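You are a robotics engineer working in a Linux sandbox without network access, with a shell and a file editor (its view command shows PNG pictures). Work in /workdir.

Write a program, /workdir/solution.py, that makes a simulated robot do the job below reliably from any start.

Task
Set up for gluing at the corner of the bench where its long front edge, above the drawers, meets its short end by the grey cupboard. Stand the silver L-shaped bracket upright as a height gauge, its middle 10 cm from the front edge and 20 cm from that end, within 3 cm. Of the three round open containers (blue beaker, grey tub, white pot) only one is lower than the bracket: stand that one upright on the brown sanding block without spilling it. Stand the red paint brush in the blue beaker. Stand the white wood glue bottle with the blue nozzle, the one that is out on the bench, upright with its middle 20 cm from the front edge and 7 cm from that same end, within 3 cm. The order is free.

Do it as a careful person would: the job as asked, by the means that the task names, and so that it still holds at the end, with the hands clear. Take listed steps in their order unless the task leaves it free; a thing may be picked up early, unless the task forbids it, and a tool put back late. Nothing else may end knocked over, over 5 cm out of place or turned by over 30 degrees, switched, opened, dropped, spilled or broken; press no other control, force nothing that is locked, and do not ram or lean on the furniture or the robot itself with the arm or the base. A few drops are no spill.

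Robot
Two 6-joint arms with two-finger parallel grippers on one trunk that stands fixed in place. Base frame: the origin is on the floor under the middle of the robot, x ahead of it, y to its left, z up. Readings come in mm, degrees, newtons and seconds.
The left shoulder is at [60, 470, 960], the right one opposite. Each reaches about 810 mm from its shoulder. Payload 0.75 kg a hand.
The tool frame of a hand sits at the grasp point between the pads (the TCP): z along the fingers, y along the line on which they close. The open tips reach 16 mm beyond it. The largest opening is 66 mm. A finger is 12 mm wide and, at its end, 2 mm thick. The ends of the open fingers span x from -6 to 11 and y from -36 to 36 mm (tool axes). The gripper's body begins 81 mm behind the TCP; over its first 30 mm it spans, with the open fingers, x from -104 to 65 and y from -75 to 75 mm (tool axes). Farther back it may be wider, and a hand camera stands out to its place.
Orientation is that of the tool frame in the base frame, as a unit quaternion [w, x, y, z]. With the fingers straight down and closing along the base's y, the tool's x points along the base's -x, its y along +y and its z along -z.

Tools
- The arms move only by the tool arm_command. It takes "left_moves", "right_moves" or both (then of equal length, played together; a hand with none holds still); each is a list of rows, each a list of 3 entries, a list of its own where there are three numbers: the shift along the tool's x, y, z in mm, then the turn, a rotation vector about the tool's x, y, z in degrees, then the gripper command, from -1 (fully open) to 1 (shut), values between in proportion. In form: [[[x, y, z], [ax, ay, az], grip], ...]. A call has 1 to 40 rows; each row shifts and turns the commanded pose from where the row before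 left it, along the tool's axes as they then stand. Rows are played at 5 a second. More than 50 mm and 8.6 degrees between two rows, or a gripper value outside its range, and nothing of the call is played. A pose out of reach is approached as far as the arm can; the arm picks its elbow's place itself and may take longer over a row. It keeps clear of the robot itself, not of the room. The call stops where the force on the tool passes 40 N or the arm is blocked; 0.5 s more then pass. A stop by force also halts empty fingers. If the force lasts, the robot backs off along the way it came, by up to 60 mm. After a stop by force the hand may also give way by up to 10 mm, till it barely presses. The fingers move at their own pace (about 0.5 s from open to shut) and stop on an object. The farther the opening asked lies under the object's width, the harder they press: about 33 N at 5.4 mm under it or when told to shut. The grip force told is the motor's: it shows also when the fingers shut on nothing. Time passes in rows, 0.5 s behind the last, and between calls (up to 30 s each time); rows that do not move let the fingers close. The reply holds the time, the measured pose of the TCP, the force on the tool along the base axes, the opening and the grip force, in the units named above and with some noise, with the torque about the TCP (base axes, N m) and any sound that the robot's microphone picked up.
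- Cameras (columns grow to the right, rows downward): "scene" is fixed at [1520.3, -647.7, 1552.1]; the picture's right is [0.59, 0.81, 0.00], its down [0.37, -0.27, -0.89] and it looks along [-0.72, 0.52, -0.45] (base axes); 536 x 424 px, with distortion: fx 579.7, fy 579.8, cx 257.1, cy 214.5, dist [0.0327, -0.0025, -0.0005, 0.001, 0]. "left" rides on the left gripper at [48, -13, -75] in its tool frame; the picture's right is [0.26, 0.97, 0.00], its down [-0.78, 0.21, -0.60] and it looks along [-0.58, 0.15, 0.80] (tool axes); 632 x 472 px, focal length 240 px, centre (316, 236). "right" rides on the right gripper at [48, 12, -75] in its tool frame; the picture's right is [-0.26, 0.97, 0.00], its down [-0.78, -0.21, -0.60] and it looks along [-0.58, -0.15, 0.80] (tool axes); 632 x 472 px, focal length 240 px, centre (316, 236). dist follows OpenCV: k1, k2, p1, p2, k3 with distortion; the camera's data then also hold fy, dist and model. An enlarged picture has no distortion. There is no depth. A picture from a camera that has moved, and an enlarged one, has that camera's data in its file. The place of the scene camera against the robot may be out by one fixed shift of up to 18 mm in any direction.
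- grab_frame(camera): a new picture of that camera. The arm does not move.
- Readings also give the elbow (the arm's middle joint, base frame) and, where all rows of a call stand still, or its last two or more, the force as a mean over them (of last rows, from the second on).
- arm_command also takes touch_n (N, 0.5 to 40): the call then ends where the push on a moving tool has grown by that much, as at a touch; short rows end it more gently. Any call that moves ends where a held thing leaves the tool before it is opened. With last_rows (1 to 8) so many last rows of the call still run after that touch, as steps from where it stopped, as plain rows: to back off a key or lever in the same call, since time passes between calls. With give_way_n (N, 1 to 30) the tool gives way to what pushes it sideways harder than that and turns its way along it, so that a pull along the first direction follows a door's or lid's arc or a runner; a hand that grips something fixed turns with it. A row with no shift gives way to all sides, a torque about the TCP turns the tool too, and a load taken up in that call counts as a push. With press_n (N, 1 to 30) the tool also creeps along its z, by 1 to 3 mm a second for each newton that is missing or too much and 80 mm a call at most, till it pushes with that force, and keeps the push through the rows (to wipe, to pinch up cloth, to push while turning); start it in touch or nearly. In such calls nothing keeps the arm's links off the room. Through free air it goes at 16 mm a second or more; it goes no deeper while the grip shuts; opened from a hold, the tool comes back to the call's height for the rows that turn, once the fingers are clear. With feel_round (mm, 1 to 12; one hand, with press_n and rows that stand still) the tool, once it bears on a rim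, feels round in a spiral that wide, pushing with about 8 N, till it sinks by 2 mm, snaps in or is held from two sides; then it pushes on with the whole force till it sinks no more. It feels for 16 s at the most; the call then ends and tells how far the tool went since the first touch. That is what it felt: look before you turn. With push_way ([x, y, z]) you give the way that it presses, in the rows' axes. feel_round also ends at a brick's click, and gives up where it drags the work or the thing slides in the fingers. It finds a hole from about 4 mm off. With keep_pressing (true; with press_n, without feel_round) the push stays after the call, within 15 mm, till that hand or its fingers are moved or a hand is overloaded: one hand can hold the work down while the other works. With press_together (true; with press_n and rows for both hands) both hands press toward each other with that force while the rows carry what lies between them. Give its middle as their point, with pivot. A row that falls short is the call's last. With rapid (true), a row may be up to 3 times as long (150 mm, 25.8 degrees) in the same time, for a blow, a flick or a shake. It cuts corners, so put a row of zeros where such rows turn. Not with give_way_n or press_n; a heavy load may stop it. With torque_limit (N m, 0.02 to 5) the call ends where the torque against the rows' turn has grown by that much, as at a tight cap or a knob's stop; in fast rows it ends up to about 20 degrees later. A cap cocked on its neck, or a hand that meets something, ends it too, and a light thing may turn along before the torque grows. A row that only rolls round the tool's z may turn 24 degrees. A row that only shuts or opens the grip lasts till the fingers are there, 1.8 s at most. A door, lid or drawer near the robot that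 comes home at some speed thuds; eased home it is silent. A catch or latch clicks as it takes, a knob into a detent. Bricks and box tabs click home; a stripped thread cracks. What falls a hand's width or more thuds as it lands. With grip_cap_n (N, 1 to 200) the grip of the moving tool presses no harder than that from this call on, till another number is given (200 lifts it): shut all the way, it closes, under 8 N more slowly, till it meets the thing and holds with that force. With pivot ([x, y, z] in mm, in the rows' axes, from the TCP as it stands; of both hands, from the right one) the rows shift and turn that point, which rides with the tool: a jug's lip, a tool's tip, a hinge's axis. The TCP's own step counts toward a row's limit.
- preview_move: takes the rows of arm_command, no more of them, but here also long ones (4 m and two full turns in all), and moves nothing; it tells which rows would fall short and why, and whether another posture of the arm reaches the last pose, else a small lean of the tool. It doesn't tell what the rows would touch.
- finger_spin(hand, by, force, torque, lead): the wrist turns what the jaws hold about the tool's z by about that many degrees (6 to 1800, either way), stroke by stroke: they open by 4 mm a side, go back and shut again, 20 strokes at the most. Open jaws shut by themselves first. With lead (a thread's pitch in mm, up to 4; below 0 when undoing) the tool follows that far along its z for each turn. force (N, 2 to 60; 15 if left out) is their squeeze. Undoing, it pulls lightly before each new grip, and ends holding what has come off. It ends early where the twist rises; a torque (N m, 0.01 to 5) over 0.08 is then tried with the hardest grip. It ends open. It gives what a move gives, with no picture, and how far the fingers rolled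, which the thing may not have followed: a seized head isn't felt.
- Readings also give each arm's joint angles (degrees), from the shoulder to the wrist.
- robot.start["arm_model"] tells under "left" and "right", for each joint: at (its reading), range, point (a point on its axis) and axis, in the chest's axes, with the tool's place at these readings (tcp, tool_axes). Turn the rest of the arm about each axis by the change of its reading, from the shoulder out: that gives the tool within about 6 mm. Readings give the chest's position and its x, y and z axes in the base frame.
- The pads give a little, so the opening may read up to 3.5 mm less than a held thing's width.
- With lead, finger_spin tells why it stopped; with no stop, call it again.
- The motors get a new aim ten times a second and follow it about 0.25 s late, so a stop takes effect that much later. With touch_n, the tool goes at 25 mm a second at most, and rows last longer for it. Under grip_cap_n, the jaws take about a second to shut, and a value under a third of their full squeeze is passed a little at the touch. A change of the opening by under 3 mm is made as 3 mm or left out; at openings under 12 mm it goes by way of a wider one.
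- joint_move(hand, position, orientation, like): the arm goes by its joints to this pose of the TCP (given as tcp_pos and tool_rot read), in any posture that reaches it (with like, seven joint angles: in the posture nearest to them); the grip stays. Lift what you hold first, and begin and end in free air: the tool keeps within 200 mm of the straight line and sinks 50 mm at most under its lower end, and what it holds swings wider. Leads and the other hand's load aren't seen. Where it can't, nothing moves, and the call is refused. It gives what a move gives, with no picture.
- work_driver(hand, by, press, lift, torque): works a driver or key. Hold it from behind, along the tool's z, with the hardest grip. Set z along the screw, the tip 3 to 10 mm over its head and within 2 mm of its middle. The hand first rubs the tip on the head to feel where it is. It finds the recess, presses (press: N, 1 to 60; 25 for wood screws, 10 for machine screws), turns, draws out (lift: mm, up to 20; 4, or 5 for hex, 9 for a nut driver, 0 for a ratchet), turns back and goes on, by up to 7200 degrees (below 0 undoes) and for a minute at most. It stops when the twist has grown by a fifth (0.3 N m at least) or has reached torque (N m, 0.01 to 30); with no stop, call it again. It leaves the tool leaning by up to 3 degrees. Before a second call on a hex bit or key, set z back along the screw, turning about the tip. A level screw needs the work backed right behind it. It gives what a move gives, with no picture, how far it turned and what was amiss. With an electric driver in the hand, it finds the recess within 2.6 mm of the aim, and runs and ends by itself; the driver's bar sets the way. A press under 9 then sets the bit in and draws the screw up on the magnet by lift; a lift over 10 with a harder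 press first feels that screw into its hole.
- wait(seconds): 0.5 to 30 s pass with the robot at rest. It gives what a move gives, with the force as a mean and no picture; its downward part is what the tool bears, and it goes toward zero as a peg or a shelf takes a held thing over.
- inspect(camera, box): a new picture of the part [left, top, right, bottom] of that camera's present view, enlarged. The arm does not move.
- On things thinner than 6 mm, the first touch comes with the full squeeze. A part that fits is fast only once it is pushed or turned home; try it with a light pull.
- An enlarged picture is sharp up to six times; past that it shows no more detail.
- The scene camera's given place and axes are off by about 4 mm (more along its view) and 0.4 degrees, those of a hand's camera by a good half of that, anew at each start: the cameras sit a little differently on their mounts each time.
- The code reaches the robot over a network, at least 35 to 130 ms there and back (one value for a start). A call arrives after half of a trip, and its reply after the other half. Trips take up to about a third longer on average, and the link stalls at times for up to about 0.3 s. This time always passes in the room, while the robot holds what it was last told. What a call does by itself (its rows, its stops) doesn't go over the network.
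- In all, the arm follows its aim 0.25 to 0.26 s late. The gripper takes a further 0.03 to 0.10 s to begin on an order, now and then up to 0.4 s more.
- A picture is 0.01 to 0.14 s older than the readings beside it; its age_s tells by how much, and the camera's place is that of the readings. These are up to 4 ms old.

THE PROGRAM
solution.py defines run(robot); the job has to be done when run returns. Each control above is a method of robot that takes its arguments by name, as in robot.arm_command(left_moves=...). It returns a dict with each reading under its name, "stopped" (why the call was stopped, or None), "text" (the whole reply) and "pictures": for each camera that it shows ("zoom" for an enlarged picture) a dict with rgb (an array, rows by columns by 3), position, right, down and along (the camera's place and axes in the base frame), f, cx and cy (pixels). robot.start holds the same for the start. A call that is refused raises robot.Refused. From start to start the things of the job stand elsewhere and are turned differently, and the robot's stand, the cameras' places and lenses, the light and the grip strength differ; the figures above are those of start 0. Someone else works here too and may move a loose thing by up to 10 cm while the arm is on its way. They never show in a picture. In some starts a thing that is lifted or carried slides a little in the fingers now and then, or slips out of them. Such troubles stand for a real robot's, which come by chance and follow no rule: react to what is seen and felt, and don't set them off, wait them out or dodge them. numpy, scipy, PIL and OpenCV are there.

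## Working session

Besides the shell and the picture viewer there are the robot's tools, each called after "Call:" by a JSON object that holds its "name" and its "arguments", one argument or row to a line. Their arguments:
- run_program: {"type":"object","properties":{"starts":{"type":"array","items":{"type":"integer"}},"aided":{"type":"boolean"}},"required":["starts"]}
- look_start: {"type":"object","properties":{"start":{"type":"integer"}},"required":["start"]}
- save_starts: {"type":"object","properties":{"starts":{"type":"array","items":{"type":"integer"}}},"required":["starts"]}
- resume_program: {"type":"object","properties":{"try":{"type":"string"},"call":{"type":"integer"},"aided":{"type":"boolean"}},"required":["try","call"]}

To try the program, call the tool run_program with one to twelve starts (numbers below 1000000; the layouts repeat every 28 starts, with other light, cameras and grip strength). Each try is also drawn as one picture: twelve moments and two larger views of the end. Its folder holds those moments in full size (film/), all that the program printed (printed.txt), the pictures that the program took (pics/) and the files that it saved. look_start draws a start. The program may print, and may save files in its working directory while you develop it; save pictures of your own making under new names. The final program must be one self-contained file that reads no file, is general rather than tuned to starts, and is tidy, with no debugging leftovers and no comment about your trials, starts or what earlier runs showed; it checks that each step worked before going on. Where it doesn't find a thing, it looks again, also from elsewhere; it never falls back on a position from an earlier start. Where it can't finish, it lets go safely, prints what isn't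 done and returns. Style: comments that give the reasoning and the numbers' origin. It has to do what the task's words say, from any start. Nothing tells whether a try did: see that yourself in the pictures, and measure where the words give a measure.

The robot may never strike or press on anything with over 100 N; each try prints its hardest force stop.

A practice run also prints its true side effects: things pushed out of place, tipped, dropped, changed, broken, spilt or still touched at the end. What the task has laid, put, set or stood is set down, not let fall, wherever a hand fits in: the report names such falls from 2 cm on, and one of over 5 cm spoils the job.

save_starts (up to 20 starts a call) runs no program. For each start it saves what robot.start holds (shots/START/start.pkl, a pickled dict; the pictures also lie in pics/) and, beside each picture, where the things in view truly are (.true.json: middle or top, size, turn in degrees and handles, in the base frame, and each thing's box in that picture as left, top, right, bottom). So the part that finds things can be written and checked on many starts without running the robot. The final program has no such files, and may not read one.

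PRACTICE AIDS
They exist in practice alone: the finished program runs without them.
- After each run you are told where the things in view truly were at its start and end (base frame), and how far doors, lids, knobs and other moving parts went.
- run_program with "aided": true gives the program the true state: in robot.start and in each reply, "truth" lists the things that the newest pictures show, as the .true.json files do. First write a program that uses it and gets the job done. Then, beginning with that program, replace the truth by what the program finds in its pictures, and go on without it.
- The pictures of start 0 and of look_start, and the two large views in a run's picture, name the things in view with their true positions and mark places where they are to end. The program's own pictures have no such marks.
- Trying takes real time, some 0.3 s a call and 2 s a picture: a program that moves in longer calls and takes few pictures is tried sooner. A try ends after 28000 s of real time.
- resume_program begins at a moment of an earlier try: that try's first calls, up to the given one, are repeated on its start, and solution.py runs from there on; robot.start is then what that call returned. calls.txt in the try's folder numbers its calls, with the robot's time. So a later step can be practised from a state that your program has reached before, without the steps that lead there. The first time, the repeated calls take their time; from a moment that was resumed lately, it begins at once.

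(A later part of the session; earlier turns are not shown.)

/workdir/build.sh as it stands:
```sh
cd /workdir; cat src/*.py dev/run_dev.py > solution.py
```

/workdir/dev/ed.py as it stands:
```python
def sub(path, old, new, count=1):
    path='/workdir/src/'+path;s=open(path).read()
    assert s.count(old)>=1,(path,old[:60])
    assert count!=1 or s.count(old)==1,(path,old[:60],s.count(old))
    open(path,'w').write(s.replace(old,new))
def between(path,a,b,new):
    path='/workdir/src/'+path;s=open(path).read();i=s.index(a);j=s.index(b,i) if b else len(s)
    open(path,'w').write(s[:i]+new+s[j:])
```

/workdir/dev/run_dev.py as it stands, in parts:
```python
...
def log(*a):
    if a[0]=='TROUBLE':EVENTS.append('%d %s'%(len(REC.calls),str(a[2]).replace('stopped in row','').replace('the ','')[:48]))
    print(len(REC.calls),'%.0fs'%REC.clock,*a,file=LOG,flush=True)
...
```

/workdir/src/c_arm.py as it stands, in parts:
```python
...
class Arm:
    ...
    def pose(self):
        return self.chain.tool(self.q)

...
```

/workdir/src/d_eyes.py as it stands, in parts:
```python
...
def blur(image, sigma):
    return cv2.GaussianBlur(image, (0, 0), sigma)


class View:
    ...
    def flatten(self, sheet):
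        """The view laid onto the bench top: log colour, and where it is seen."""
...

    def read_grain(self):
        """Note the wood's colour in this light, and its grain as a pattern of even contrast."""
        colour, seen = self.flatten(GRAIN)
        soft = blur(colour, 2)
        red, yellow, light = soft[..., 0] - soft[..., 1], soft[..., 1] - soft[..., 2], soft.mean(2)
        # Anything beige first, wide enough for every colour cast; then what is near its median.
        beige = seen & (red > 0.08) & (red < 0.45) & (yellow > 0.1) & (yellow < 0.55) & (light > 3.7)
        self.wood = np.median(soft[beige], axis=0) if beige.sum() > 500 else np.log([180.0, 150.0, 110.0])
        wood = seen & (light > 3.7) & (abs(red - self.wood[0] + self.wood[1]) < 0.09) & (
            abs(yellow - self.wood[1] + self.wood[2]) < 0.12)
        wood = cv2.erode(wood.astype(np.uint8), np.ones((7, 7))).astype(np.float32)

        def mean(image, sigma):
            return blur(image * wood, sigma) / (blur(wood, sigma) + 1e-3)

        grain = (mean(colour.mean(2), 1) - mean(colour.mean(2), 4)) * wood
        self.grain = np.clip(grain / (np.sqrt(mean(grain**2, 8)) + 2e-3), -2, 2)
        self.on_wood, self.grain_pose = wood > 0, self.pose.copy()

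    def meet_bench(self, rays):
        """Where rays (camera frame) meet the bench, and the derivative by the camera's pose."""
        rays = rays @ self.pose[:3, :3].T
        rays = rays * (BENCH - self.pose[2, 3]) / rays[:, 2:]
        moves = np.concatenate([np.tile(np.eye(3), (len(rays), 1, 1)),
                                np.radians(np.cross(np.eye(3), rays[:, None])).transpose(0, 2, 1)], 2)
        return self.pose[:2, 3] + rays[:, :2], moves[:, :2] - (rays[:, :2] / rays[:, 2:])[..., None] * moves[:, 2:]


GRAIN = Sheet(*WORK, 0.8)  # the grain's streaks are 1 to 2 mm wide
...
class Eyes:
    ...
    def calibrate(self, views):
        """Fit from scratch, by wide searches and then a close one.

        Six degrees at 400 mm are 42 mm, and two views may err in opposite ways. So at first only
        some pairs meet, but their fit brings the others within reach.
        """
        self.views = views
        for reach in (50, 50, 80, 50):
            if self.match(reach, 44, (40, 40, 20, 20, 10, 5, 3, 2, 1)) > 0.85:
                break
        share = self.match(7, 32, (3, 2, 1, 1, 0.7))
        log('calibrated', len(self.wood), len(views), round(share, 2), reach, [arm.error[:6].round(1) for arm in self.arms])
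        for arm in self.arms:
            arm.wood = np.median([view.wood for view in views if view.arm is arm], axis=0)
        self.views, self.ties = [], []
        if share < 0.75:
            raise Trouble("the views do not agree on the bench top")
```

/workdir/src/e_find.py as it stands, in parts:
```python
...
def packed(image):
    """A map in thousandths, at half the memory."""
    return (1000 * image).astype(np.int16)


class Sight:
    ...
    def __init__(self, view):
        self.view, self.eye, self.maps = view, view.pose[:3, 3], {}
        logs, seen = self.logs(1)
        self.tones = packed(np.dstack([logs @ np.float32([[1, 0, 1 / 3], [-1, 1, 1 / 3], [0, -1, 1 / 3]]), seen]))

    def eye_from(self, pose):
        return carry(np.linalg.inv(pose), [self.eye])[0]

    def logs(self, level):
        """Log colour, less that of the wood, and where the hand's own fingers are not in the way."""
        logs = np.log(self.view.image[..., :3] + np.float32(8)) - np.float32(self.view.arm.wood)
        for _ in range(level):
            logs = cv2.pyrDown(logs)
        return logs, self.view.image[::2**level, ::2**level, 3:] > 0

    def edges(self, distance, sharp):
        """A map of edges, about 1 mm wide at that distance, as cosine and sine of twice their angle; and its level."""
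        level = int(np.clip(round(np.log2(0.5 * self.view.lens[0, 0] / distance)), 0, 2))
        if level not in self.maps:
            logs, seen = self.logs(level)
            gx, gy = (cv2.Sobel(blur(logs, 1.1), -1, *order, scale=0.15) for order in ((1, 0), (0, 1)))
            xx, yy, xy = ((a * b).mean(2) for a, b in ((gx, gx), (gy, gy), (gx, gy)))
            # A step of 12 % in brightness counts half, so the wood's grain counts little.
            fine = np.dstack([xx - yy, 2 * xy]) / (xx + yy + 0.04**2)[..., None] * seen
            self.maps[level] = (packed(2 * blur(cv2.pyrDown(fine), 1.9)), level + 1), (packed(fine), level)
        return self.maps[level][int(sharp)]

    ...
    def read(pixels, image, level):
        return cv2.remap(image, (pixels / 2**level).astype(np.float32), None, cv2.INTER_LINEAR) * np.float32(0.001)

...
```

Call:
{"name": "run_program", "arguments": {
  "starts": [40,41,42,43,44,45,46,47,48,49,50,51],
  "aided": true
}}

```text
start 40: the simulator could not run this start; take another

start 41: the simulator could not run this start; take another

start 42: the simulator could not run this start; take another

start 43: the simulator could not run this start; take another

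start 44: the simulator could not run this start; take another

start 45: the program ran to its end; ended at 414 s after 299 calls; force stops 0; side effects: none; picture: runs/020_start45/film.png
truly, at the start (base frame, mm): angle bracket middle [498.0, 226.0, 880.0], turned -37.0 degrees; workbench top top [1168.0, -317.0, 850.0], turned -135.0 degrees; glue pot middle [407.0, 119.0, 870.0], turned -136.0 degrees; sanding block middle [335.0, 10.0, 865.0], turned 127.0 degrees; paint brush middle [623.0, -237.0, 857.0], turned -117.0 degrees; water beaker middle [617.0, 127.0, 890.0], turned 119.0 degrees; glue bottle middle [689.0, 197.0, 937.0], turned 120.0 degrees; drawer box right wheel middle [416.0, 506.0, 842.0], turned to 0.0 degrees (shut 0.0, open 360.0); glue tub middle [629.0, -35.0, 893.0], turned -135.0 degrees
truly, at the end (base frame, mm): angle bracket middle [463.0, -36.0, 880.0], turned -15.0 degrees; workbench top top [1168.0, -317.0, 850.0], turned -135.0 degrees; glue pot middle [338.0, 17.0, 900.0], turned -147.0 degrees; sanding block middle [335.0, 10.0, 865.0], turned 127.0 degrees; paint brush middle [608.0, 106.0, 936.0], turned 67.0 degrees; water beaker middle [617.0, 127.0, 890.0], turned 119.0 degrees; glue bottle middle [441.0, 132.0, 937.0], turned 67.0 degrees; drawer box right wheel middle [416.0, 506.0, 842.0], turned to 0.0 degrees (shut 0.0, open 360.0); glue tub middle [629.0, -35.0, 893.0], turned -135.0 degrees; frontless drawer box middle [424.0, 707.0, 863.0], turned -135.0 degrees; polystyrene corner middle [800.0, 518.0, 870.0], turned -55.0 degrees
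truly, parts that move: drawer box right wheel turns from 0 (shut) to 360 (open) degrees: 0 at the start, 0 to 0 on the way, 0 at the end; mirror panel turns from 0 (shut) to 50 (open) degrees: 0 at the start, 0 to 0 on the way, 0 at the end; mirror light key slides from 0 (shut) to 3 (open) mm: -0 at the start, -0 to -0 on the way, -0 at the end; left bench drawer slides from 0 (shut) to 380 (open) mm: 0 at the start, 0 to 0 on the way, 0 at the end
done|['bracket', 'pot', 'brush', 'bottle']|151 pot has moved|190 brush has slid in fingers

start 46: the program ran to its end; ended at 406 s after 297 calls; force stops 0; side effects: none; picture: runs/020_start46/film.png
truly, at the start (base frame, mm): angle bracket middle [525.0, 185.0, 880.0], turned 61.0 degrees; workbench top top [1203.0, -352.0, 850.0], turned -135.0 degrees; glue pot middle [455.0, 66.0, 870.0], turned 125.0 degrees; sanding block middle [349.0, 13.0, 865.0], turned 51.0 degrees; paint brush middle [722.0, -248.0, 857.0], turned -13.0 degrees; water beaker middle [592.0, 30.0, 890.0], turned 90.0 degrees; glue bottle middle [636.0, 196.0, 937.0], turned -14.0 degrees; drawer box right wheel middle [451.0, 471.0, 842.0], turned to 0.0 degrees (shut 0.0, open 360.0)
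truly, at the end (base frame, mm): angle bracket middle [500.0, -70.0, 880.0], turned 30.0 degrees; workbench top top [1203.0, -352.0, 850.0], turned -135.0 degrees; glue pot middle [346.0, 14.0, 900.0], turned 107.0 degrees; sanding block middle [347.0, 15.0, 865.0], turned 53.0 degrees; paint brush middle [603.0, 10.0, 936.0], turned 119.0 degrees; water beaker middle [592.0, 30.0, 890.0], turned 90.0 degrees; glue bottle middle [477.0, 96.0, 937.0], turned -14.0 degrees; drawer box right wheel middle [451.0, 471.0, 842.0], turned to 0.0 degrees (shut 0.0, open 360.0); glue tub middle [665.0, -71.0, 893.0], turned -135.0 degrees; frontless drawer box middle [460.0, 672.0, 863.0], turned -135.0 degrees
truly, parts that move: drawer box right wheel turns from 0 (shut) to 360 (open) degrees: 0 at the start, 0 to 0 on the way, 0 at the end; mirror panel turns from 0 (shut) to 50 (open) degrees: 0 at the start, 0 to 0 on the way, 0 at the end; left bench drawer slides from 0 (shut) to 380 (open) mm: 0 at the start, 0 to 0 on the way, 0 at the end; mirror light key slides from 0 (shut) to 3 (open) mm: -0 at the start, -0 to -0 on the way, -0 at the end
done|['bracket', 'pot', 'brush', 'bottle']

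start 47: the simulator could not run this start; take another

start 48: the simulator could not run this start; take another

start 49: the program ran to its end; ended at 395 s after 294 calls; force stops 0; side effects: none; picture: runs/020_start49/film.png
truly, at the start (base frame, mm): angle bracket middle [479.0, 262.0, 880.0], turned -150.0 degrees; workbench top top [1168.0, -246.0, 850.0], turned -135.0 degrees; glue pot middle [433.0, 184.0, 870.0], turned 36.0 degrees; sanding block middle [338.0, 136.0, 865.0], turned -43.0 degrees; paint brush middle [689.0, -127.0, 857.0], turned -143.0 degrees; water beaker middle [566.0, 177.0, 890.0], turned 99.0 degrees; glue bottle middle [609.0, 347.0, 937.0], turned 34.0 degrees; drawer box right wheel middle [416.0, 577.0, 842.0], turned to 0.0 degrees (shut 0.0, open 360.0); glue tub middle [629.0, 35.0, 893.0], turned -135.0 degrees
truly, at the end (base frame, mm): angle bracket middle [463.0, 33.0, 880.0], turned 180.0 degrees; workbench top top [1168.0, -246.0, 850.0], turned -135.0 degrees; glue pot middle [342.0, 135.0, 900.0], turned 16.0 degrees; sanding block middle [338.0, 136.0, 865.0], turned -43.0 degrees; paint brush middle [572.0, 155.0, 936.0], turned 104.0 degrees; water beaker middle [566.0, 177.0, 890.0], turned 99.0 degrees; glue bottle middle [442.0, 200.0, 937.0], turned 1.0 degrees; drawer box right wheel middle [416.0, 577.0, 842.0], turned to 0.0 degrees (shut 0.0, open 360.0); mirror panel middle [931.0, 366.0, 1050.0], turned to 0.0 degrees (shut 0.0, open 50.0)
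truly, parts that move: drawer box right wheel turns from 0 (shut) to 360 (open) degrees: 0 at the start, 0 to 0 on the way, 0 at the end; mirror panel turns from 0 (shut) to 50 (open) degrees: 0 at the start, 0 to 0 on the way, 0 at the end; mirror light key slides from 0 (shut) to 3 (open) mm: -0 at the start, -0 to -0 on the way, -0 at the end; left bench drawer slides from 0 (shut) to 380 (open) mm: 0 at the start, 0 to 0 on the way, 0 at the end
done|['bracket', 'pot', 'brush', 'bottle']

start 50: the program ran to its end; ended at 466 s after 325 calls; force stops 0; side effects: none; picture: runs/020_start50/film.png
truly, at the start (base frame, mm): angle bracket middle [499.0, 233.0, 880.0], turned -35.0 degrees; workbench top top [1168.0, -317.0, 850.0], turned -135.0 degrees; glue pot middle [443.0, 96.0, 870.0], turned 125.0 degrees; sanding block middle [320.0, 36.0, 865.0], turned 19.0 degrees; paint brush middle [671.0, -189.0, 857.0], turned -49.0 degrees; water beaker middle [582.0, 93.0, 890.0], turned 97.0 degrees; glue bottle middle [638.0, 175.0, 937.0], turned -26.0 degrees; glue tub middle [629.0, -35.0, 893.0], turned -135.0 degrees
truly, at the end (base frame, mm): angle bracket middle [465.0, -36.0, 880.0], turned -90.0 degrees; workbench top top [1168.0, -317.0, 850.0], turned -135.0 degrees; glue pot middle [322.0, 39.0, 900.0], turned 106.0 degrees; sanding block middle [320.0, 36.0, 865.0], turned 19.0 degrees; paint brush middle [591.0, 71.0, 936.0], turned 114.0 degrees; water beaker middle [582.0, 93.0, 890.0], turned 97.0 degrees; glue bottle middle [445.0, 130.0, 937.0], turned -66.0 degrees; drawer box right wheel middle [416.0, 506.0, 842.0], turned to 0.0 degrees (shut 0.0, open 360.0); glue tub middle [629.0, -35.0, 893.0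], turned -135.0 degrees; frontless drawer box middle [424.0, 707.0, 863.0], turned -135.0 degrees
truly, parts that move: drawer box right wheel turns from 0 (shut) to 360 (open) degrees: 0 at the start, 0 to 0 on the way, 0 at the end; mirror panel turns from 0 (shut) to 50 (open) degrees: 0 at the start, 0 to 0 on the way, 0 at the end; mirror light key slides from 0 (shut) to 3 (open) mm: -0 at the start, -0 to -0 on the way, -0 at the end; grey-label battery release turns from 0 (shut) to 9 (open) degrees: -0 at the start, -0 to -0 on the way, -0 at the end
done|['bracket', 'pot', 'brush', 'bottle']|161 brush has moved

start 51: the simulator could not run this start; take another
```

```bash
cd /workdir; ls -d runs/020*; for d in runs/020*; do echo $d $(ls $d | tr '\n' ' '); done; df -h /workdir /tmp | cat; free -m; du -sh runs; cat /sys/fs/cgroup/memory.events 2>/dev/null; cat /sys/fs/cgroup/memory.max /sys/fs/cgroup/memory.peak 2>/dev/null
```

```text
runs/020_start40
runs/020_start41
runs/020_start42
runs/020_start43
runs/020_start44
runs/020_start45
runs/020_start46
runs/020_start47
runs/020_start48
runs/020_start49
runs/020_start50
runs/020_start51
runs/020_start40 log.txt pics printed.txt solution.py
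runs/020_start41 log.txt pics printed.txt solution.py
runs/020_start42 log.txt pics printed.txt solution.py
runs/020_start43 log.txt pics printed.txt solution.py
runs/020_start44 log.txt pics printed.txt solution.py
runs/020_start45 calls.pkl calls.txt film film.png log.txt pics printed.txt solution.py
runs/020_start46 calls.pkl calls.txt film film.png log.txt pics printed.txt solution.py
runs/020_start47 log.txt pics printed.txt solution.py
runs/020_start48 log.txt pics printed.txt solution.py
runs/020_start49 calls.pkl calls.txt film film.png log.txt pics printed.txt solution.py
runs/020_start50 calls.pkl calls.txt film film.png log.txt pics printed.txt solution.py
runs/020_start51 log.txt pics printed.txt solution.py
Filesystem      Size  Used Avail Use% Mounted on
/dev/vda        252G   11G   71G  13% /
/dev/vda        252G   11G   71G  13% /
               total        used        free      shared  buff/cache   available
Mem:            3984         386        3277          13         567        3597
Swap:              0           0           0
8.9G	runs
```

```bash
cd /workdir && for s in 40 41 42 43 44 47 48 51; do d=runs/020_start$s; echo "== $s: $(ls $d/pics | wc -l) pics; printed: $(wc -c < $d/printed.txt)"; cat $d/printed.txt | tail -3; tail -2 $d/log.txt; ls -l --time-style=full-iso $d/log.txt $d/solution.py | awk '{print $7,$9}'; ls -lt --time-style=full-iso $d/pics | sed -n 2p | awk '{print $7,$9}'; done; for s in 45 46 49 50; do d=runs/020_start$s; ls -l --time-style=full-iso $d/log.txt $d/solution.py | awk '{print $7,$9}'; done; dmesg 2>/dev/null | tail -5
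```

```text
== 40: 102 pics; printed: 0
65 92s    fit beaker [0.77 0.85] [6.63]
65 92s    fit block [0.55 0.86] [8.17]
11:23:58.257608777 runs/020_start40/log.txt
11:10:27.049401099 runs/020_start40/solution.py
00:00:00.000000000 000_left.json
== 41: 102 pics; printed: 0
65 94s calibrated 3844 12 1.0 50 [array([ 1. ,  0. ,  0.3, -2.3, -0.8,  3.5]), array([-0.8,  0.1, -0.2,  2.3,  0.4,  2.6])]
11:12:05.797578726 runs/020_start41/log.txt
11:10:15.979232792 runs/020_start41/solution.py
00:00:00.000000000 000_left.json
== 42: 102 pics; printed: 0
65 91s    fit bottle [0.7  0.81] [6.75]
65 91s    fit bottle [0.6  0.77] [6.71]
11:24:02.657608962 runs/020_start42/log.txt
11:10:15.303344208 runs/020_start42/solution.py
00:00:00.000000000 000_left.json
== 43: 102 pics; printed: 0
65 94s    fit beaker [0.73 0.84] [7.31]
65 94s    fit block [0.49 0.84] [7.3]
11:28:44.769620861 runs/020_start43/log.txt
11:10:26.651027305 runs/020_start43/solution.py
00:00:00.000000000 000_left.json
== 44: 102 pics; printed: 0
65 87s    fit beaker [0.77 0.82] [7.65]
65 87s    fit block [0.6  0.88] [6.7]
11:24:03.361608992 runs/020_start44/log.txt
11:10:28.450874262 runs/020_start44/solution.py
00:00:00.000000000 000_left.json
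== 47: 102 pics; printed: 0
65 91s    fit beaker [0.8  0.85] [6.37]
65 91s    fit block [0.49 0.86] [8.65]
11:23:55.049608641 runs/020_start47/log.txt
11:10:15.644388312 runs/020_start47/solution.py
00:00:00.000000000 000_left.json
== 48: 102 pics; printed: 0
65 88s calibrated 4341 12 1.0 50 [array([ 0.1,  0.1,  0.1, -0.8,  1.3,  1.2]), array([-0.1, -0.1,  0.2,  0.6,  0.6,  1.2])]
11:23:48.185608352 runs/020_start48/log.txt
11:10:38.747531267 runs/020_start48/solution.py
00:00:00.000000000 000_left.json
== 51: 102 pics; printed: 0
65 89s calibrated 4938 12 1.0 50 [array([-0.8, -0.1, -0.1,  2.2,  1.8, -0.4]), array([-0.4, -0.2,  0.1,  0.6,  1.4, -1.3])]
11:24:01.673608921 runs/020_start51/log.txt
11:10:40.247827230 runs/020_start51/solution.py
00:00:00.000000000 000_left.json
11:34:30.901635460 runs/020_start45/log.txt
11:10:28.049713315 runs/020_start45/solution.py
11:34:20.001635001 runs/020_start46/log.txt
11:10:15.816868395 runs/020_start46/solution.py
11:34:22.793635118 runs/020_start49/log.txt
11:10:39.093185284 runs/020_start49/solution.py
11:35:13.341637250 runs/020_start50/log.txt
11:10:41.103969912 runs/020_start50/solution.py
```

```bash
cd /workdir && cat dev/t8.py; cat dev/c2.py | head -60; ls runs/020_start45/pics | head; du -sh runs/* | sort -h | tail -5
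```

```text
# replay find_all of runs:  run[:look]
exec(open('/workdir/dev/rp.py').read().split("if __name__")[0])
QUIET[0]=True;ims=[];FITS=[];rf=Scene.refit
def refit(*a,**k):FITS.append(rf(*a,**k));return FITS[-1]
Scene.refit=refit
for a in sys.argv[1:]:
    run,_,k=a.partition(':');r=Run(run);ks=[i for i,L in enumerate(r.looks) if L['kind']=='find_all'];k=ks[int(k or 0)]
    job=r.job(k);views=r.views(job,k);sights=[Sight(v) for v in views];sc=job.scene
    if sc.bench is None:sc.bench=next(L['bench'] for L in r.looks if L['bench'] is not None)
    tr=r.truth(r.looks[k]['call']);out=[]
    for t in job.things.values():
        if any(a.held is t for a in job.arms):continue
        t0=time.time();FITS.clear();f=sc.seek(t,sights);t.pose=f.pose if f else None
        e=np.linalg.norm(t.pose[:2,3]-tr[NAMES[t.name]]['centre'][:2]) if f and NAMES[t.name] in tr else -1
        sec=max([g.merit for g in FITS if g.seen>1.5 and (not f or np.linalg.norm((g.pose-f.pose)[:3,3])>25)],default=0)
        out.append('(%.2f)'%sec+'%s %s %.0fs'%(t.name[:3],'%.2f/%.0f e%.0f%s'%(f.merit,f.seen,e,'' if f.pose[2,2]>.9999 else ' up%s'%f.pose[2,:3].round(2)) if f else None,time.time()-t0))
    print(a," | ".join(o for o in out if "-q" not in os.environ.get("Q","") or "None" in o or float(o[1:5])>.3 or float(o.split()[1].split("/")[0])<.5 or float(o.split()[2][1:])>11),flush=True)
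# replay first calibration of runs
exec(open('/workdir/dev/rp.py').read().split("if __name__")[0])
adj=Eyes.adjust
def adjust(self,tol):
    w=adj(self,tol)
    print(' adjust',len(w),'ties',sum(len(t[2]) for t in self.ties),[a.error[:6].round(1).tolist() for a in self.arms])
    if '-v' in sys.argv:
        out=[]
        for a,b,ra,rb in sorted(self.ties,key=lambda t:(self.views.index(t[0]),self.views.index(t[1]))):
            m=np.linalg.norm(a.meet_bench(ra)[0]-b.meet_bench(rb)[0],axis=1)
            out.append('%d-%d:%d/%d'%(self.views.index(a),self.views.index(b),(m<1).sum(),len(m)))
        print('   ',*out); print('    own',np.array([abs(v.own[3:]).max() for v in self.views]).round(2))
    return w
Eyes.adjust=adjust
def first(run):
    r=Run(run);job=r.job(0)
    for a in job.arms:a.error=np.zeros(12)
    return r,job,r.views(job,0)
if sys.argv[0].endswith('c2.py'):
  for run in sys.argv[1:]:
    if run[0]=='-':continue
    r,job,views=first(run);t0=time.time();job.scene.eyes.calibrate(views);print(run,'%.0fs'%(time.time()-t0),[np.exp(a.wood).round() for a in job.arms],[int(v.on_wood.sum()/1000) for v in views])
    if '-i' in sys.argv:
        save([cv2.resize(v.image[...,:3],(421,315),interpolation=cv2.INTER_AREA) for v in views],'o.png')
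000_left.json
000_left.png
000_right.json
000_right.png
000_scene.json
000_scene.png
008_left.json
008_left.png
009_zoom.json
009_zoom.png
258M	runs/018_start8
286M	runs/007_start13
287M	runs/007_start1
301M	runs/007_start6
381M	runs/016_start21
```

```bash
cd /workdir && cat > /tmp/e.py <<'E'
exec(open('/workdir/dev/ed.py').read())
between('d_eyes.py','    def read_grain(self):','    def meet_bench(self, rays):','''    def read_grain(self):
        """Note the wood's colour in this light, and its grain as a pattern of even contrast."""
        colour, seen = self.flatten(GRAIN)
        grey, colour = colour.mean(2), blur(colour, 2)
        red, yellow = colour[..., 0] - colour[..., 1], colour[..., 1] - colour[..., 2]
        seen &= colour.mean(2) > 3.7
        # Anything beige first, wide enough for every colour cast; then what is near its median.
        beige = seen & (red > 0.08) & (red < 0.45) & (yellow > 0.1) & (yellow < 0.55)
        self.wood = np.median(colour[beige], axis=0) if beige.sum() > 500 else np.log([180.0, 150.0, 110.0])
        wood = seen & (abs(red - self.wood[0] + self.wood[1]) < 0.09) & (abs(yellow - self.wood[1] + self.wood[2]) < 0.12)
        wood = cv2.erode(wood.astype(np.uint8), np.ones((7, 7))).astype(np.float32)

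        def mean(image, sigma):
            return blur(image * wood, sigma) / (blur(wood, sigma) + 1e-3)

        grain = (mean(grey, 1) - mean(grey, 4)) * wood
        self.grain = (128 + 63 * np.clip(grain / (np.sqrt(mean(grain**2, 8)) + 2e-3), -2, 2)).astype(np.uint8)
        self.on_wood, self.grain_pose = wood > 0, self.pose.copy()

''')
sub('d_eyes.py','''        for arm in self.arms:
            arm.wood = np.median([view.wood for view in views if view.arm is arm], axis=0)
''','''        for arm in self.arms:
            arm.wood = np.median([view.wood for view in views if view.arm is arm], axis=0)
        for view in views:
            del view.grain, view.on_wood
''')
between('e_find.py','        logs, seen = self.logs(1)\n','    def eye_from','''        red, green, blue = self.logs(1)
        self.tones = np.dstack([packed(tone) for tone in (
            red - green, green - blue, (red + green + blue) / 3, self.unhidden(1))])

''')
between('e_find.py','    def logs(self, level):','    def edges(self','''    def logs(self, level):
        """Log red, green and blue in turn, each less that of the wood."""
        for k, wood in enumerate(np.float32(self.view.arm.wood)):
            layer = np.log(self.view.image[..., k] + np.float32(8)) - wood
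            for _ in range(level):
                layer = cv2.pyrDown(layer)
            yield layer

    def unhidden(self, level):
        """Where the hand's own fingers are not in the way."""
        return self.view.image[::2**level, ::2**level, 3] > 0

''')
between('e_find.py','            logs, seen = self.logs(level)\n','            self.maps[level] =','''            cosine = sine = strength = 0
            for layer in self.logs(level):
                gx, gy = (cv2.Sobel(blur(layer, 1.1), -1, *order, scale=0.15) for order in ((1, 0), (0, 1)))
                cosine += gx * gx - gy * gy
                sine += 2 * gx * gy
                strength += gx * gx + gy * gy
            # A step of 12 % in brightness counts half, so the wood's grain counts little.
            fine = np.dstack([cosine, sine])
            fine *= (self.unhidden(level) / (strength + 3 * 0.04**2))[..., None]
''')
E
python /tmp/e.py && export OMP_NUM_THREADS=1 OPENBLAS_NUM_THREADS=1 && python dev/mem.py 020_start45 && python dev/c2.py 020_start45 020_start46 016_start21; grep calibrated runs/020_start4[56]/log.txt; python dev/t8.py 020_start45; grep fit runs/020_start45/log.txt | head -12
```

```text
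import rss 80 peak 80 anon 39
run rss 86 peak 86 anon 44
views rss 145 peak 152 anon 99
calibrate rss 151 peak 240 anon 99
beaker 0.5s rss 278 peak 307 anon 225
block 0.9s rss 280 peak 280 anon 227
bottle 2.3s rss 286 peak 286 anon 233
tub 0.9s rss 286 peak 304 anon 233
brush 1.3s rss 286 peak 286 anon 233
pot 0.6s rss 286 peak 286 anon 233
bracket 8.6s rss 298 peak 298 anon 245
find rss 158 peak 298 anon 104
 adjust 787 ties 940 [[-1.3, -0.4, 0.4, 3.7, 2.6, 2.4], [-0.7, -0.1, 0.1, 1.9, 2.4, 0.4]]
 adjust 2138 ties 2341 [[-1.5, -0.2, 0.1, 3.8, 2.7, 2.4], [-0.8, -0.1, 0.0, 2.0, 2.4, 0.4]]
 adjust 4235 ties 4570 [[-1.5, -0.2, 0.2, 3.8, 2.7, 2.4], [-0.8, -0.1, 0.1, 2.0, 2.4, 0.4]]
calibrated 4235 12 1.0 50 [array([-1.5, -0.2,  0.2,  3.8,  2.7,  2.4]), array([-0.8, -0.1,  0.1,  2. ,  2.4,  0.4])]
runs/020_start45/log.txt:65 92s calibrated 4235 12 1.0 50 [array([-1.5, -0.2,  0.2,  3.8,  2.7,  2.4]), array([-0.8, -0.1,  0.1,  2. ,  2.4,  0.4])]
runs/020_start46/log.txt:65 93s calibrated 3999 12 1.0 50 [array([ 0.6,  0.2, -0.3, -1.7,  1.5, -1.1]), array([ 0.8,  0.2, -0.3, -2.2,  1.4,  2.4])]
020_start45 (0.00)bea 0.84/7 e8 1s | (0.00)blo 0.62/8 e8 1s | (0.00)bot 0.77/6 e9 3s | (0.00)tub 0.85/7 e9 1s | (0.00)bru 0.80/6 e8 1s | (0.00)pot 0.80/6 e9 1s | (0.00)bra 0.79/7 e9 9s
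65 92s    fit beaker [0.77 0.88] [7.19]
65 92s    fit block [0.56 0.82] [7.92]
65 92s    fit bottle [0.69 0.86] [6.28]
65 92s    fit bottle [0.59 0.84] [6.28]
65 92s    fit bottle [0.57 0.79] [6.17]
65 92s    fit tub [0.78 0.86] [7.57]
65 92s    fit brush [0.81 0.82] [5.98]
65 92s    fit pot [0.74 0.84] [5.96]
65 92s    fit bracket [0.68 1.  ] [7.05]
69 92s    fit beaker [0.73 0.88] [1.53]
69 92s    fit block [0.67 0.85] [1.57]
69 92s    fit bottle [0.7  0.89] [1.47]Traceback (most recent call last):
  File "/workdir/dev/c2.py", line 22, in <module>
    r,job,views=first(run);t0=time.time();job.scene.eyes.calibrate(views);print(run,'%.0fs'%(time.time()-t0),[np.exp(a.wood).round() for a in job.arms],[int(v.on_wood.sum()/1000) for v in views])
                                                                                                                                                             ^^^^^^^^^
AttributeError: 'View' object has no attribute 'on_wood'
```

```bash
cd /workdir && sed -i 's/,\[int(v.on_wood.sum()\/1000) for v in views\]//' dev/c2.py && sh build.sh && cp solution.py sol_v5.py; rm -rf runs/020_start4[0-478] runs/020_start51
```

```text
(no output)
```

Call:
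{"name": "run_program", "arguments": {
  "starts": [40,41,42,43,44,47,48,51,52,53],
  "aided": true
}}

```text
start 40: the program ran to its end; ended at 383 s after 298 calls; force stops 0; side effects: none; picture: runs/021_start40/film.png
truly, at the start (base frame, mm): angle bracket middle [488.0, 208.0, 880.0], turned -168.0 degrees; workbench top top [1168.0, -317.0, 850.0], turned -135.0 degrees; glue pot middle [458.0, 92.0, 870.0], turned -162.0 degrees; sanding block middle [349.0, 50.0, 865.0], turned -26.0 degrees; paint brush middle [641.0, -209.0, 857.0], turned -162.0 degrees; water beaker middle [564.0, 59.0, 890.0], turned 56.0 degrees; glue bottle middle [637.0, 182.0, 937.0], turned 27.0 degrees; glue tub middle [629.0, -35.0, 893.0], turned -135.0 degrees; drawer box right wheel middle [416.0, 506.0, 842.0], turned to 0.0 degrees (shut 0.0, open 360.0)
truly, at the end (base frame, mm): angle bracket middle [463.0, -37.0, 880.0], turned -149.0 degrees; workbench top top [1168.0, -317.0, 850.0], turned -135.0 degrees; glue pot middle [354.0, 48.0, 900.0], turned -180.0 degrees; sanding block middle [349.0, 50.0, 865.0], turned -26.0 degrees; paint brush middle [558.0, 37.0, 936.0], turned 75.0 degrees; water beaker middle [564.0, 59.0, 890.0], turned 56.0 degrees; glue bottle middle [440.0, 126.0, 937.0], turned 33.0 degrees; drawer box right wheel middle [416.0, 506.0, 842.0], turned to 0.0 degrees (shut 0.0, open 360.0); glue tub middle [629.0, -35.0, 893.0], turned -135.0 degrees; frontless drawer box middle [424.0, 707.0, 863.0], turned -135.0 degrees
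truly, parts that move: drawer box right wheel turns from 0 (shut) to 360 (open) degrees: 0 at the start, 0 to 0 on the way, 0 at the end; mirror panel turns from 0 (shut) to 50 (open) degrees: 0 at the start, 0 to 0 on the way, 0 at the end; left bench drawer slides from 0 (shut) to 380 (open) mm: 0 at the start, 0 to 0 on the way, 0 at the end; mirror light key slides from 0 (shut) to 3 (open) mm: -0 at the start, -0 to -0 on the way, -0 at the end
done|['bracket', 'pot', 'brush', 'bottle']

start 41: the program ran to its end; ended at 412 s after 298 calls; force stops 0; side effects: none; picture: runs/021_start41/film.png
truly, at the start (base frame, mm): angle bracket middle [559.0, 220.0, 880.0], turned -12.0 degrees; workbench top top [1204.0, -352.0, 850.0], turned -135.0 degrees; glue pot middle [508.0, 130.0, 870.0], turned -170.0 degrees; sanding block middle [370.0, -13.0, 865.0], turned 36.0 degrees; paint brush middle [613.0, -182.0, 857.0], turned 157.0 degrees; water beaker middle [604.0, 9.0, 890.0], turned 156.0 degrees; glue bottle middle [664.0, 121.0, 937.0], turned -172.0 degrees; hand vacuum power button middle [280.0, 877.0, 952.0], slid to -0.0 (shut 0.0, open 2.0); hand vacuum middle [214.0, 923.0, 876.0], turned -35.0 degrees; frontless drawer box middle [459.0, 672.0, 863.0], turned -135.0 degrees; drawer box right wheel middle [451.0, 471.0, 842.0], turned to 0.0 degrees (shut 0.0, open 360.0); drawer box left wheel middle [660.0, 680.0, 842.0], turned to 0.0 degrees (shut 0.0, open 360.0)
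truly, at the end (base frame, mm): angle bracket middle [498.0, -71.0, 880.0], turned 0.0 degrees; workbench top top [1204.0, -352.0, 850.0], turned -135.0 degrees; glue pot middle [371.0, -13.0, 900.0], turned 161.0 degrees; sanding block middle [370.0, -13.0, 865.0], turned 36.0 degrees; paint brush middle [595.0, -13.0, 936.0], turned 68.0 degrees; water beaker middle [604.0, 9.0, 890.0], turned 156.0 degrees; glue bottle middle [476.0, 94.0, 937.0], turned 146.0 degrees; drawer box right wheel middle [451.0, 471.0, 842.0], turned to 0.0 degrees (shut 0.0, open 360.0); glue tub middle [665.0, -71.0, 893.0], turned -135.0 degrees; frontless drawer box middle [459.0, 672.0, 863.0], turned -135.0 degrees
truly, parts that move: hand vacuum power button slides from 0 (shut) to 2 (open) mm: -0 at the start, -0 to -0 on the way, -0 at the end; drawer box right wheel turns from 0 (shut) to 360 (open) degrees: 0 at the start, 0 to 0 on the way, 0 at the end; drawer box left wheel turns from 0 (shut) to 360 (open) degrees: 0 at the start, 0 to 0 on the way, 0 at the end; mirror panel turns from 0 (shut) to 50 (open) degrees: 0 at the start, 0 to 0 on the way, 0 at the end; mirror light key slides from 0 (shut) to 3 (open) mm: -0 at the start, -0 to -0 on the way, -0 at the end
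done|['bracket', 'pot', 'brush', 'bottle']

start 42: the program ran to its end; ended at 326 s after 275 calls; force stops 0; side effects: none; picture: runs/021_start42/film.png
truly, at the start (base frame, mm): angle bracket middle [503.0, 309.0, 880.0], turned -178.0 degrees; workbench top top [1168.0, -246.0, 850.0], turned -135.0 degrees; glue pot middle [412.0, 231.0, 870.0], turned 127.0 degrees; sanding block middle [354.0, 112.0, 865.0], turned 16.0 degrees; paint brush middle [511.0, -118.0, 857.0], turned -47.0 degrees; water beaker middle [518.0, 146.0, 890.0], turned -173.0 degrees; glue bottle middle [626.0, 237.0, 937.0], turned -42.0 degrees; drawer box right wheel middle [416.0, 577.0, 842.0], turned to 0.0 degrees (shut 0.0, open 360.0); glue tub middle [629.0, 35.0, 893.0], turned -135.0 degrees
truly, at the end (base frame, mm): angle bracket middle [465.0, 35.0, 880.0], turned -120.0 degrees; workbench top top [1168.0, -246.0, 850.0], turned -135.0 degrees; glue pot middle [356.0, 110.0, 900.0], turned 108.0 degrees; sanding block middle [354.0, 112.0, 865.0], turned 16.0 degrees; paint brush middle [523.0, 124.0, 936.0], turned 104.0 degrees; water beaker middle [518.0, 146.0, 890.0], turned -173.0 degrees; glue bottle middle [442.0, 202.0, 937.0], turned -73.0 degrees; drawer box right wheel middle [416.0, 577.0, 842.0], turned to 0.0 degrees (shut 0.0, open 360.0); glue tub middle [629.0, 35.0, 893.0], turned -135.0 degrees
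truly, parts that move: drawer box right wheel turns from 0 (shut) to 360 (open) degrees: 0 at the start, 0 to 0 on the way, 0 at the end; mirror panel turns from 0 (shut) to 50 (open) degrees: 0 at the start, 0 to 0 on the way, 0 at the end; mirror light key slides from 0 (shut) to 3 (open) mm: -0 at the start, -0 to -0 on the way, -0 at the end; left bench drawer slides from 0 (shut) to 380 (open) mm: 0 at the start, 0 to 0 on the way, 0 at the end
done|['bracket', 'pot', 'brush', 'bottle']|76 bracket has moved

start 43: the program ran to its end; ended at 419 s after 306 calls; force stops 0; side effects: none; picture: runs/021_start43/film.png
truly, at the start (base frame, mm): angle bracket middle [510.0, 244.0, 880.0], turned 136.0 degrees; workbench top top [1203.0, -281.0, 850.0], turned -135.0 degrees; glue pot middle [508.0, 139.0, 870.0], turned -38.0 degrees; sanding block middle [359.0, 83.0, 865.0], turned -58.0 degrees; paint brush middle [672.0, -170.0, 857.0], turned -32.0 degrees; water beaker middle [631.0, 122.0, 890.0], turned -143.0 degrees; glue bottle middle [670.0, 271.0, 937.0], turned 138.0 degrees; hand vacuum power button middle [280.0, 947.0, 952.0], slid to -0.0 (shut 0.0, open 2.0); hand vacuum middle [214.0, 994.0, 876.0], turned -35.0 degrees; frontless drawer box middle [460.0, 742.0, 863.0], turned -135.0 degrees; glue tub middle [665.0, 0.0, 893.0], turned -135.0 degrees
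truly, at the end (base frame, mm): angle bracket middle [499.0, 1.0, 880.0], turned 60.0 degrees; workbench top top [1203.0, -281.0, 850.0], turned -135.0 degrees; glue pot middle [364.0, 81.0, 900.0], turned -66.0 degrees; sanding block middle [359.0, 83.0, 865.0], turned -58.0 degrees; paint brush middle [642.0, 102.0, 936.0], turned 116.0 degrees; water beaker middle [631.0, 122.0, 890.0], turned -143.0 degrees; glue bottle middle [478.0, 164.0, 937.0], turned 139.0 degrees; drawer box right wheel middle [451.0, 542.0, 842.0], turned to 0.0 degrees (shut 0.0, open 360.0); glue tub middle [665.0, 0.0, 893.0], turned -135.0 degrees
truly, parts that move: hand vacuum power button slides from 0 (shut) to 2 (open) mm: -0 at the start, -0 to -0 on the way, -0 at the end; mirror panel turns from 0 (shut) to 50 (open) degrees: 0 at the start, 0 to 0 on the way, 0 at the end; drawer box right wheel turns from 0 (shut) to 360 (open) degrees: 0 at the start, 0 to 0 on the way, 0 at the end; left bench drawer slides from 0 (shut) to 380 (open) mm: 0 at the start, 0 to 0 on the way, 0 at the end; mirror light key slides from 0 (shut) to 3 (open) mm: -0 at the start, -0 to -0 on the way, -0 at the end
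done|['bracket', 'pot', 'brush', 'bottle']

start 44: the program ran to its end; ended at 480 s after 400 calls; force stops 0; side effects: none; picture: runs/021_start44/film.png
truly, at the start (base frame, mm): angle bracket middle [525.0, 313.0, 880.0], turned 110.0 degrees; workbench top top [1168.0, -246.0, 850.0], turned -135.0 degrees; glue pot middle [378.0, 192.0, 870.0], turned -37.0 degrees; sanding block middle [325.0, 91.0, 865.0], turned 47.0 degrees; paint brush middle [709.0, -168.0, 857.0], turned -113.0 degrees; water beaker middle [508.0, 119.0, 890.0], turned 46.0 degrees; glue bottle middle [689.0, 250.0, 937.0], turned 73.0 degrees; glue tub middle [629.0, 35.0, 893.0], turned -135.0 degrees; drawer box right wheel middle [416.0, 577.0, 842.0], turned to 0.0 degrees (shut 0.0, open 360.0)
truly, at the end (base frame, mm): angle bracket middle [461.0, 36.0, 880.0], turned 75.0 degrees; workbench top top [1168.0, -246.0, 850.0], turned -135.0 degrees; glue pot middle [326.0, 92.0, 900.0], turned -38.0 degrees; sanding block middle [325.0, 91.0, 865.0], turned 47.0 degrees; paint brush middle [515.0, 97.0, 936.0], turned 106.0 degrees; water beaker middle [508.0, 119.0, 890.0], turned 47.0 degrees; glue bottle middle [442.0, 198.0, 937.0], turned 103.0 degrees; drawer box right wheel middle [416.0, 577.0, 842.0], turned to 0.0 degrees (shut 0.0, open 360.0)
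truly, parts that move: drawer box right wheel turns from 0 (shut) to 360 (open) degrees: 0 at the start, 0 to 0 on the way, 0 at the end; mirror panel turns from 0 (shut) to 50 (open) degrees: 0 at the start, 0 to 0 on the way, 0 at the end; mirror light key slides from 0 (shut) to 3 (open) mm: -0 at the start, -0 to -0 on the way, -0 at the end; left bench drawer slides from 0 (shut) to 380 (open) mm: 0 at the start, 0 to 0 on the way, 0 at the end
done|['bracket', 'pot', 'brush', 'bottle']|94 left arm stopped:  15 (left hand): held thing le|310 brush has slid in fingers

start 47: the program ran to its end; ended at 406 s after 310 calls; force stops 0; side effects: none; picture: runs/021_start47/film.png
truly, at the start (base frame, mm): angle bracket middle [530.0, 199.0, 880.0], turned 64.0 degrees; workbench top top [1203.0, -352.0, 850.0], turned -135.0 degrees; glue pot middle [453.0, 120.0, 870.0], turned -148.0 degrees; sanding block middle [378.0, 1.0, 865.0], turned 36.0 degrees; paint brush middle [703.0, -287.0, 857.0], turned 134.0 degrees; water beaker middle [548.0, 15.0, 890.0], turned -135.0 degrees; glue bottle middle [653.0, 168.0, 937.0], turned -46.0 degrees; glue tub middle [665.0, -71.0, 893.0], turned -135.0 degrees
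truly, at the end (base frame, mm): angle bracket middle [493.0, -65.0, 880.0], turned 31.0 degrees; workbench top top [1203.0, -352.0, 850.0], turned -135.0 degrees; glue pot middle [382.0, -5.0, 900.0], turned -158.0 degrees; sanding block middle [378.0, 1.0, 865.0], turned 36.0 degrees; paint brush middle [542.0, -7.0, 936.0], turned 75.0 degrees; water beaker middle [548.0, 15.0, 890.0], turned -135.0 degrees; glue bottle middle [477.0, 90.0, 937.0], turned -73.0 degrees; drawer box right wheel middle [451.0, 471.0, 842.0], turned to 0.0 degrees (shut 0.0, open 360.0); glue tub middle [665.0, -71.0, 893.0], turned -135.0 degrees; frontless drawer box middle [460.0, 672.0, 863.0], turned -135.0 degrees; right cam lock middle [280.0, 659.0, 892.0], turned to 0.0 degrees (shut 0.0, open 185.0)
truly, parts that move: drawer box right wheel turns from 0 (shut) to 360 (open) degrees: 0 at the start, 0 to 0 on the way, 0 at the end; mirror panel turns from 0 (shut) to 50 (open) degrees: 0 at the start, 0 to 0 on the way, 0 at the end; right cam lock turns from 0 (shut) to 185 (open) degrees: 0 at the start, 0 to 0 on the way, 0 at the end; left bench drawer slides from 0 (shut) to 380 (open) mm: 0 at the start, 0 to 0 on the way, 0 at the end; mirror light key slides from 0 (shut) to 3 (open) mm: -0 at the start, -0 to -0 on the way, -0 at the end
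done|['bracket', 'pot', 'brush', 'bottle']

start 48: the program ran to its end; ended at 371 s after 298 calls; force stops 0; side effects: none; picture: runs/021_start48/film.png
truly, at the start (base frame, mm): angle bracket middle [525.0, 241.0, 880.0], turned 74.0 degrees; workbench top top [1168.0, -317.0, 850.0], turned -135.0 degrees; glue pot middle [477.0, 75.0, 870.0], turned 40.0 degrees; sanding block middle [339.0, 66.0, 865.0], turned 147.0 degrees; paint brush middle [541.0, -166.0, 857.0], turned -98.0 degrees; water beaker middle [634.0, 83.0, 890.0], turned -41.0 degrees; glue bottle middle [643.0, 228.0, 937.0], turned -144.0 degrees; drawer box right wheel middle [416.0, 506.0, 842.0], turned to 0.0 degrees (shut 0.0, open 360.0); glue tub middle [629.0, -35.0, 893.0], turned -135.0 degrees
truly, at the end (base frame, mm): angle bracket middle [463.0, -37.0, 880.0], turned 30.0 degrees; workbench top top [1168.0, -317.0, 850.0], turned -135.0 degrees; glue pot middle [342.0, 65.0, 900.0], turned 10.0 degrees; sanding block middle [339.0, 66.0, 865.0], turned 147.0 degrees; paint brush middle [629.0, 60.0, 936.0], turned 76.0 degrees; water beaker middle [634.0, 83.0, 890.0], turned -41.0 degrees; glue bottle middle [441.0, 128.0, 937.0], turned -172.0 degrees; drawer box right wheel middle [416.0, 506.0, 842.0], turned to 0.0 degrees (shut 0.0, open 360.0); glue tub middle [629.0, -35.0, 893.0], turned -135.0 degrees
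truly, parts that move: drawer box right wheel turns from 0 (shut) to 360 (open) degrees: 0 at the start, 0 to 0 on the way, 0 at the end; mirror panel turns from 0 (shut) to 50 (open) degrees: 0 at the start, 0 to 0 on the way, 0 at the end; mirror light key slides from 0 (shut) to 3 (open) mm: -0 at the start, -0 to -0 on the way, -0 at the end; left bench drawer slides from 0 (shut) to 380 (open) mm: 0 at the start, 0 to 0 on the way, 0 at the end
done|['bracket', 'pot', 'brush', 'bottle']|99 bracket has slid in fingers

start 51: the program ran to its end; ended at 372 s after 308 calls; force stops 0; side effects: none; picture: runs/021_start51/film.png
truly, at the start (base frame, mm): angle bracket middle [526.0, 218.0, 880.0], turned -119.0 degrees; workbench top top [1168.0, -246.0, 850.0], turned -135.0 degrees; glue pot middle [414.0, 190.0, 870.0], turned 55.0 degrees; sanding block middle [313.0, 104.0, 865.0], turned -134.0 degrees; paint brush middle [613.0, -190.0, 857.0], turned -43.0 degrees; water beaker middle [596.0, 144.0, 890.0], turned 163.0 degrees; glue bottle middle [645.0, 267.0, 937.0], turned -40.0 degrees; drawer box right wheel middle [416.0, 577.0, 842.0], turned to 0.0 degrees (shut 0.0, open 360.0); glue tub middle [629.0, 35.0, 893.0], turned -135.0 degrees
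truly, at the end (base frame, mm): angle bracket middle [466.0, 32.0, 880.0], turned -150.0 degrees; workbench top top [1168.0, -246.0, 850.0], turned -135.0 degrees; glue pot middle [313.0, 105.0, 900.0], turned 25.0 degrees; sanding block middle [313.0, 104.0, 865.0], turned -134.0 degrees; paint brush middle [608.0, 124.0, 936.0], turned 120.0 degrees; water beaker middle [596.0, 144.0, 890.0], turned 163.0 degrees; glue bottle middle [443.0, 202.0, 937.0], turned -83.0 degrees; drawer box right wheel middle [416.0, 577.0, 842.0], turned to 0.0 degrees (shut 0.0, open 360.0)
truly, parts that move: drawer box right wheel turns from 0 (shut) to 360 (open) degrees: 0 at the start, 0 to 0 on the way, 0 at the end; mirror panel turns from 0 (shut) to 50 (open) degrees: 0 at the start, 0 to 0 on the way, 0 at the end; mirror light key slides from 0 (shut) to 3 (open) mm: -0 at the start, -0 to -0 on the way, -0 at the end; left bench drawer slides from 0 (shut) to 380 (open) mm: 0 at the start, 0 to 0 on the way, 0 at the end
done|['bracket', 'pot', 'brush', 'bottle']|76 bracket has moved

start 52: the program ran to its end; ended at 329 s after 269 calls; force stops 0; side effects: none; picture: runs/021_start52/film.png
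truly, at the start (base frame, mm): angle bracket middle [494.0, 245.0, 880.0], turned 49.0 degrees; workbench top top [1168.0, -317.0, 850.0], turned -135.0 degrees; glue pot middle [419.0, 118.0, 870.0], turned 50.0 degrees; sanding block middle [334.0, 45.0, 865.0], turned 1.0 degrees; paint brush middle [579.0, -224.0, 857.0], turned 142.0 degrees; water beaker middle [526.0, 38.0, 890.0], turned 149.0 degrees; glue bottle middle [660.0, 169.0, 937.0], turned 141.0 degrees; glue tub middle [629.0, -35.0, 893.0], turned -135.0 degrees
truly, at the end (base frame, mm): angle bracket middle [464.0, -37.0, 880.0], turned 30.0 degrees; workbench top top [1168.0, -317.0, 850.0], turned -135.0 degrees; glue pot middle [334.0, 39.0, 900.0], turned 32.0 degrees; sanding block middle [334.0, 44.0, 865.0], turned 1.0 degrees; paint brush middle [521.0, 15.0, 936.0], turned 74.0 degrees; water beaker middle [527.0, 37.0, 890.0], turned 149.0 degrees; glue bottle middle [441.0, 127.0, 937.0], turned 164.0 degrees; drawer box right wheel middle [416.0, 506.0, 842.0], turned to 0.0 degrees (shut 0.0, open 360.0); glue tub middle [629.0, -35.0, 893.0], turned -135.0 degrees; frontless drawer box middle [424.0, 707.0, 863.0], turned -135.0 degrees
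truly, parts that move: drawer box right wheel turns from 0 (shut) to 360 (open) degrees: 0 at the start, 0 to 0 on the way, 0 at the end; mirror panel turns from 0 (shut) to 50 (open) degrees: 0 at the start, 0 to 0 on the way, 0 at the end; left bench drawer slides from 0 (shut) to 380 (open) mm: 0 at the start, 0 to 0 on the way, 0 at the end
done|['bracket', 'pot', 'brush', 'bottle']

start 53: the program ran to its end; ended at 378 s after 304 calls; force stops 0; side effects: none; picture: runs/021_start53/film.png
truly, at the start (base frame, mm): angle bracket middle [527.0, 183.0, 880.0], turned 171.0 degrees; workbench top top [1204.0, -352.0, 850.0], turned -135.0 degrees; glue pot middle [450.0, 127.0, 870.0], turned -141.0 degrees; sanding block middle [388.0, 32.0, 865.0], turned 133.0 degrees; paint brush middle [711.0, -233.0, 857.0], turned 132.0 degrees; water beaker middle [544.0, 29.0, 890.0], turned 117.0 degrees; glue bottle middle [651.0, 172.0, 937.0], turned 20.0 degrees; drawer box right wheel middle [451.0, 471.0, 842.0], turned to 0.0 degrees (shut 0.0, open 360.0)
truly, at the end (base frame, mm): angle bracket middle [491.0, -73.0, 880.0], turned -121.0 degrees; workbench top top [1204.0, -352.0, 850.0], turned -135.0 degrees; glue pot middle [391.0, 31.0, 900.0], turned -151.0 degrees; sanding block middle [388.0, 33.0, 865.0], turned 133.0 degrees; paint brush middle [537.0, 7.0, 936.0], turned 72.0 degrees; water beaker middle [544.0, 29.0, 890.0], turned 117.0 degrees; glue bottle middle [476.0, 94.0, 937.0], turned -14.0 degrees; drawer box right wheel middle [451.0, 471.0, 842.0], turned to 0.0 degrees (shut 0.0, open 360.0); glue tub middle [665.0, -71.0, 893.0], turned -135.0 degrees; frontless drawer box middle [459.0, 672.0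, 863.0], turned -135.0 degrees
truly, parts that move: drawer box right wheel turns from 0 (shut) to 360 (open) degrees: 0 at the start, 0 to 0 on the way, 0 at the end; mirror panel turns from 0 (shut) to 50 (open) degrees: 0 at the start, 0 to 0 on the way, 0 at the end; right cam lock turns from 0 (shut) to 185 (open) degrees: 0 at the start, 0 to 0 on the way, 0 at the end; mirror light key slides from 0 (shut) to 3 (open) mm: -0 at the start, -0 to -0 on the way, -0 at the end; left bench drawer slides from 0 (shut) to 380 (open) mm: 0 at the start, 0 to 0 on the way, 0 at the end
done|['bracket', 'pot', 'brush', 'bottle']
```

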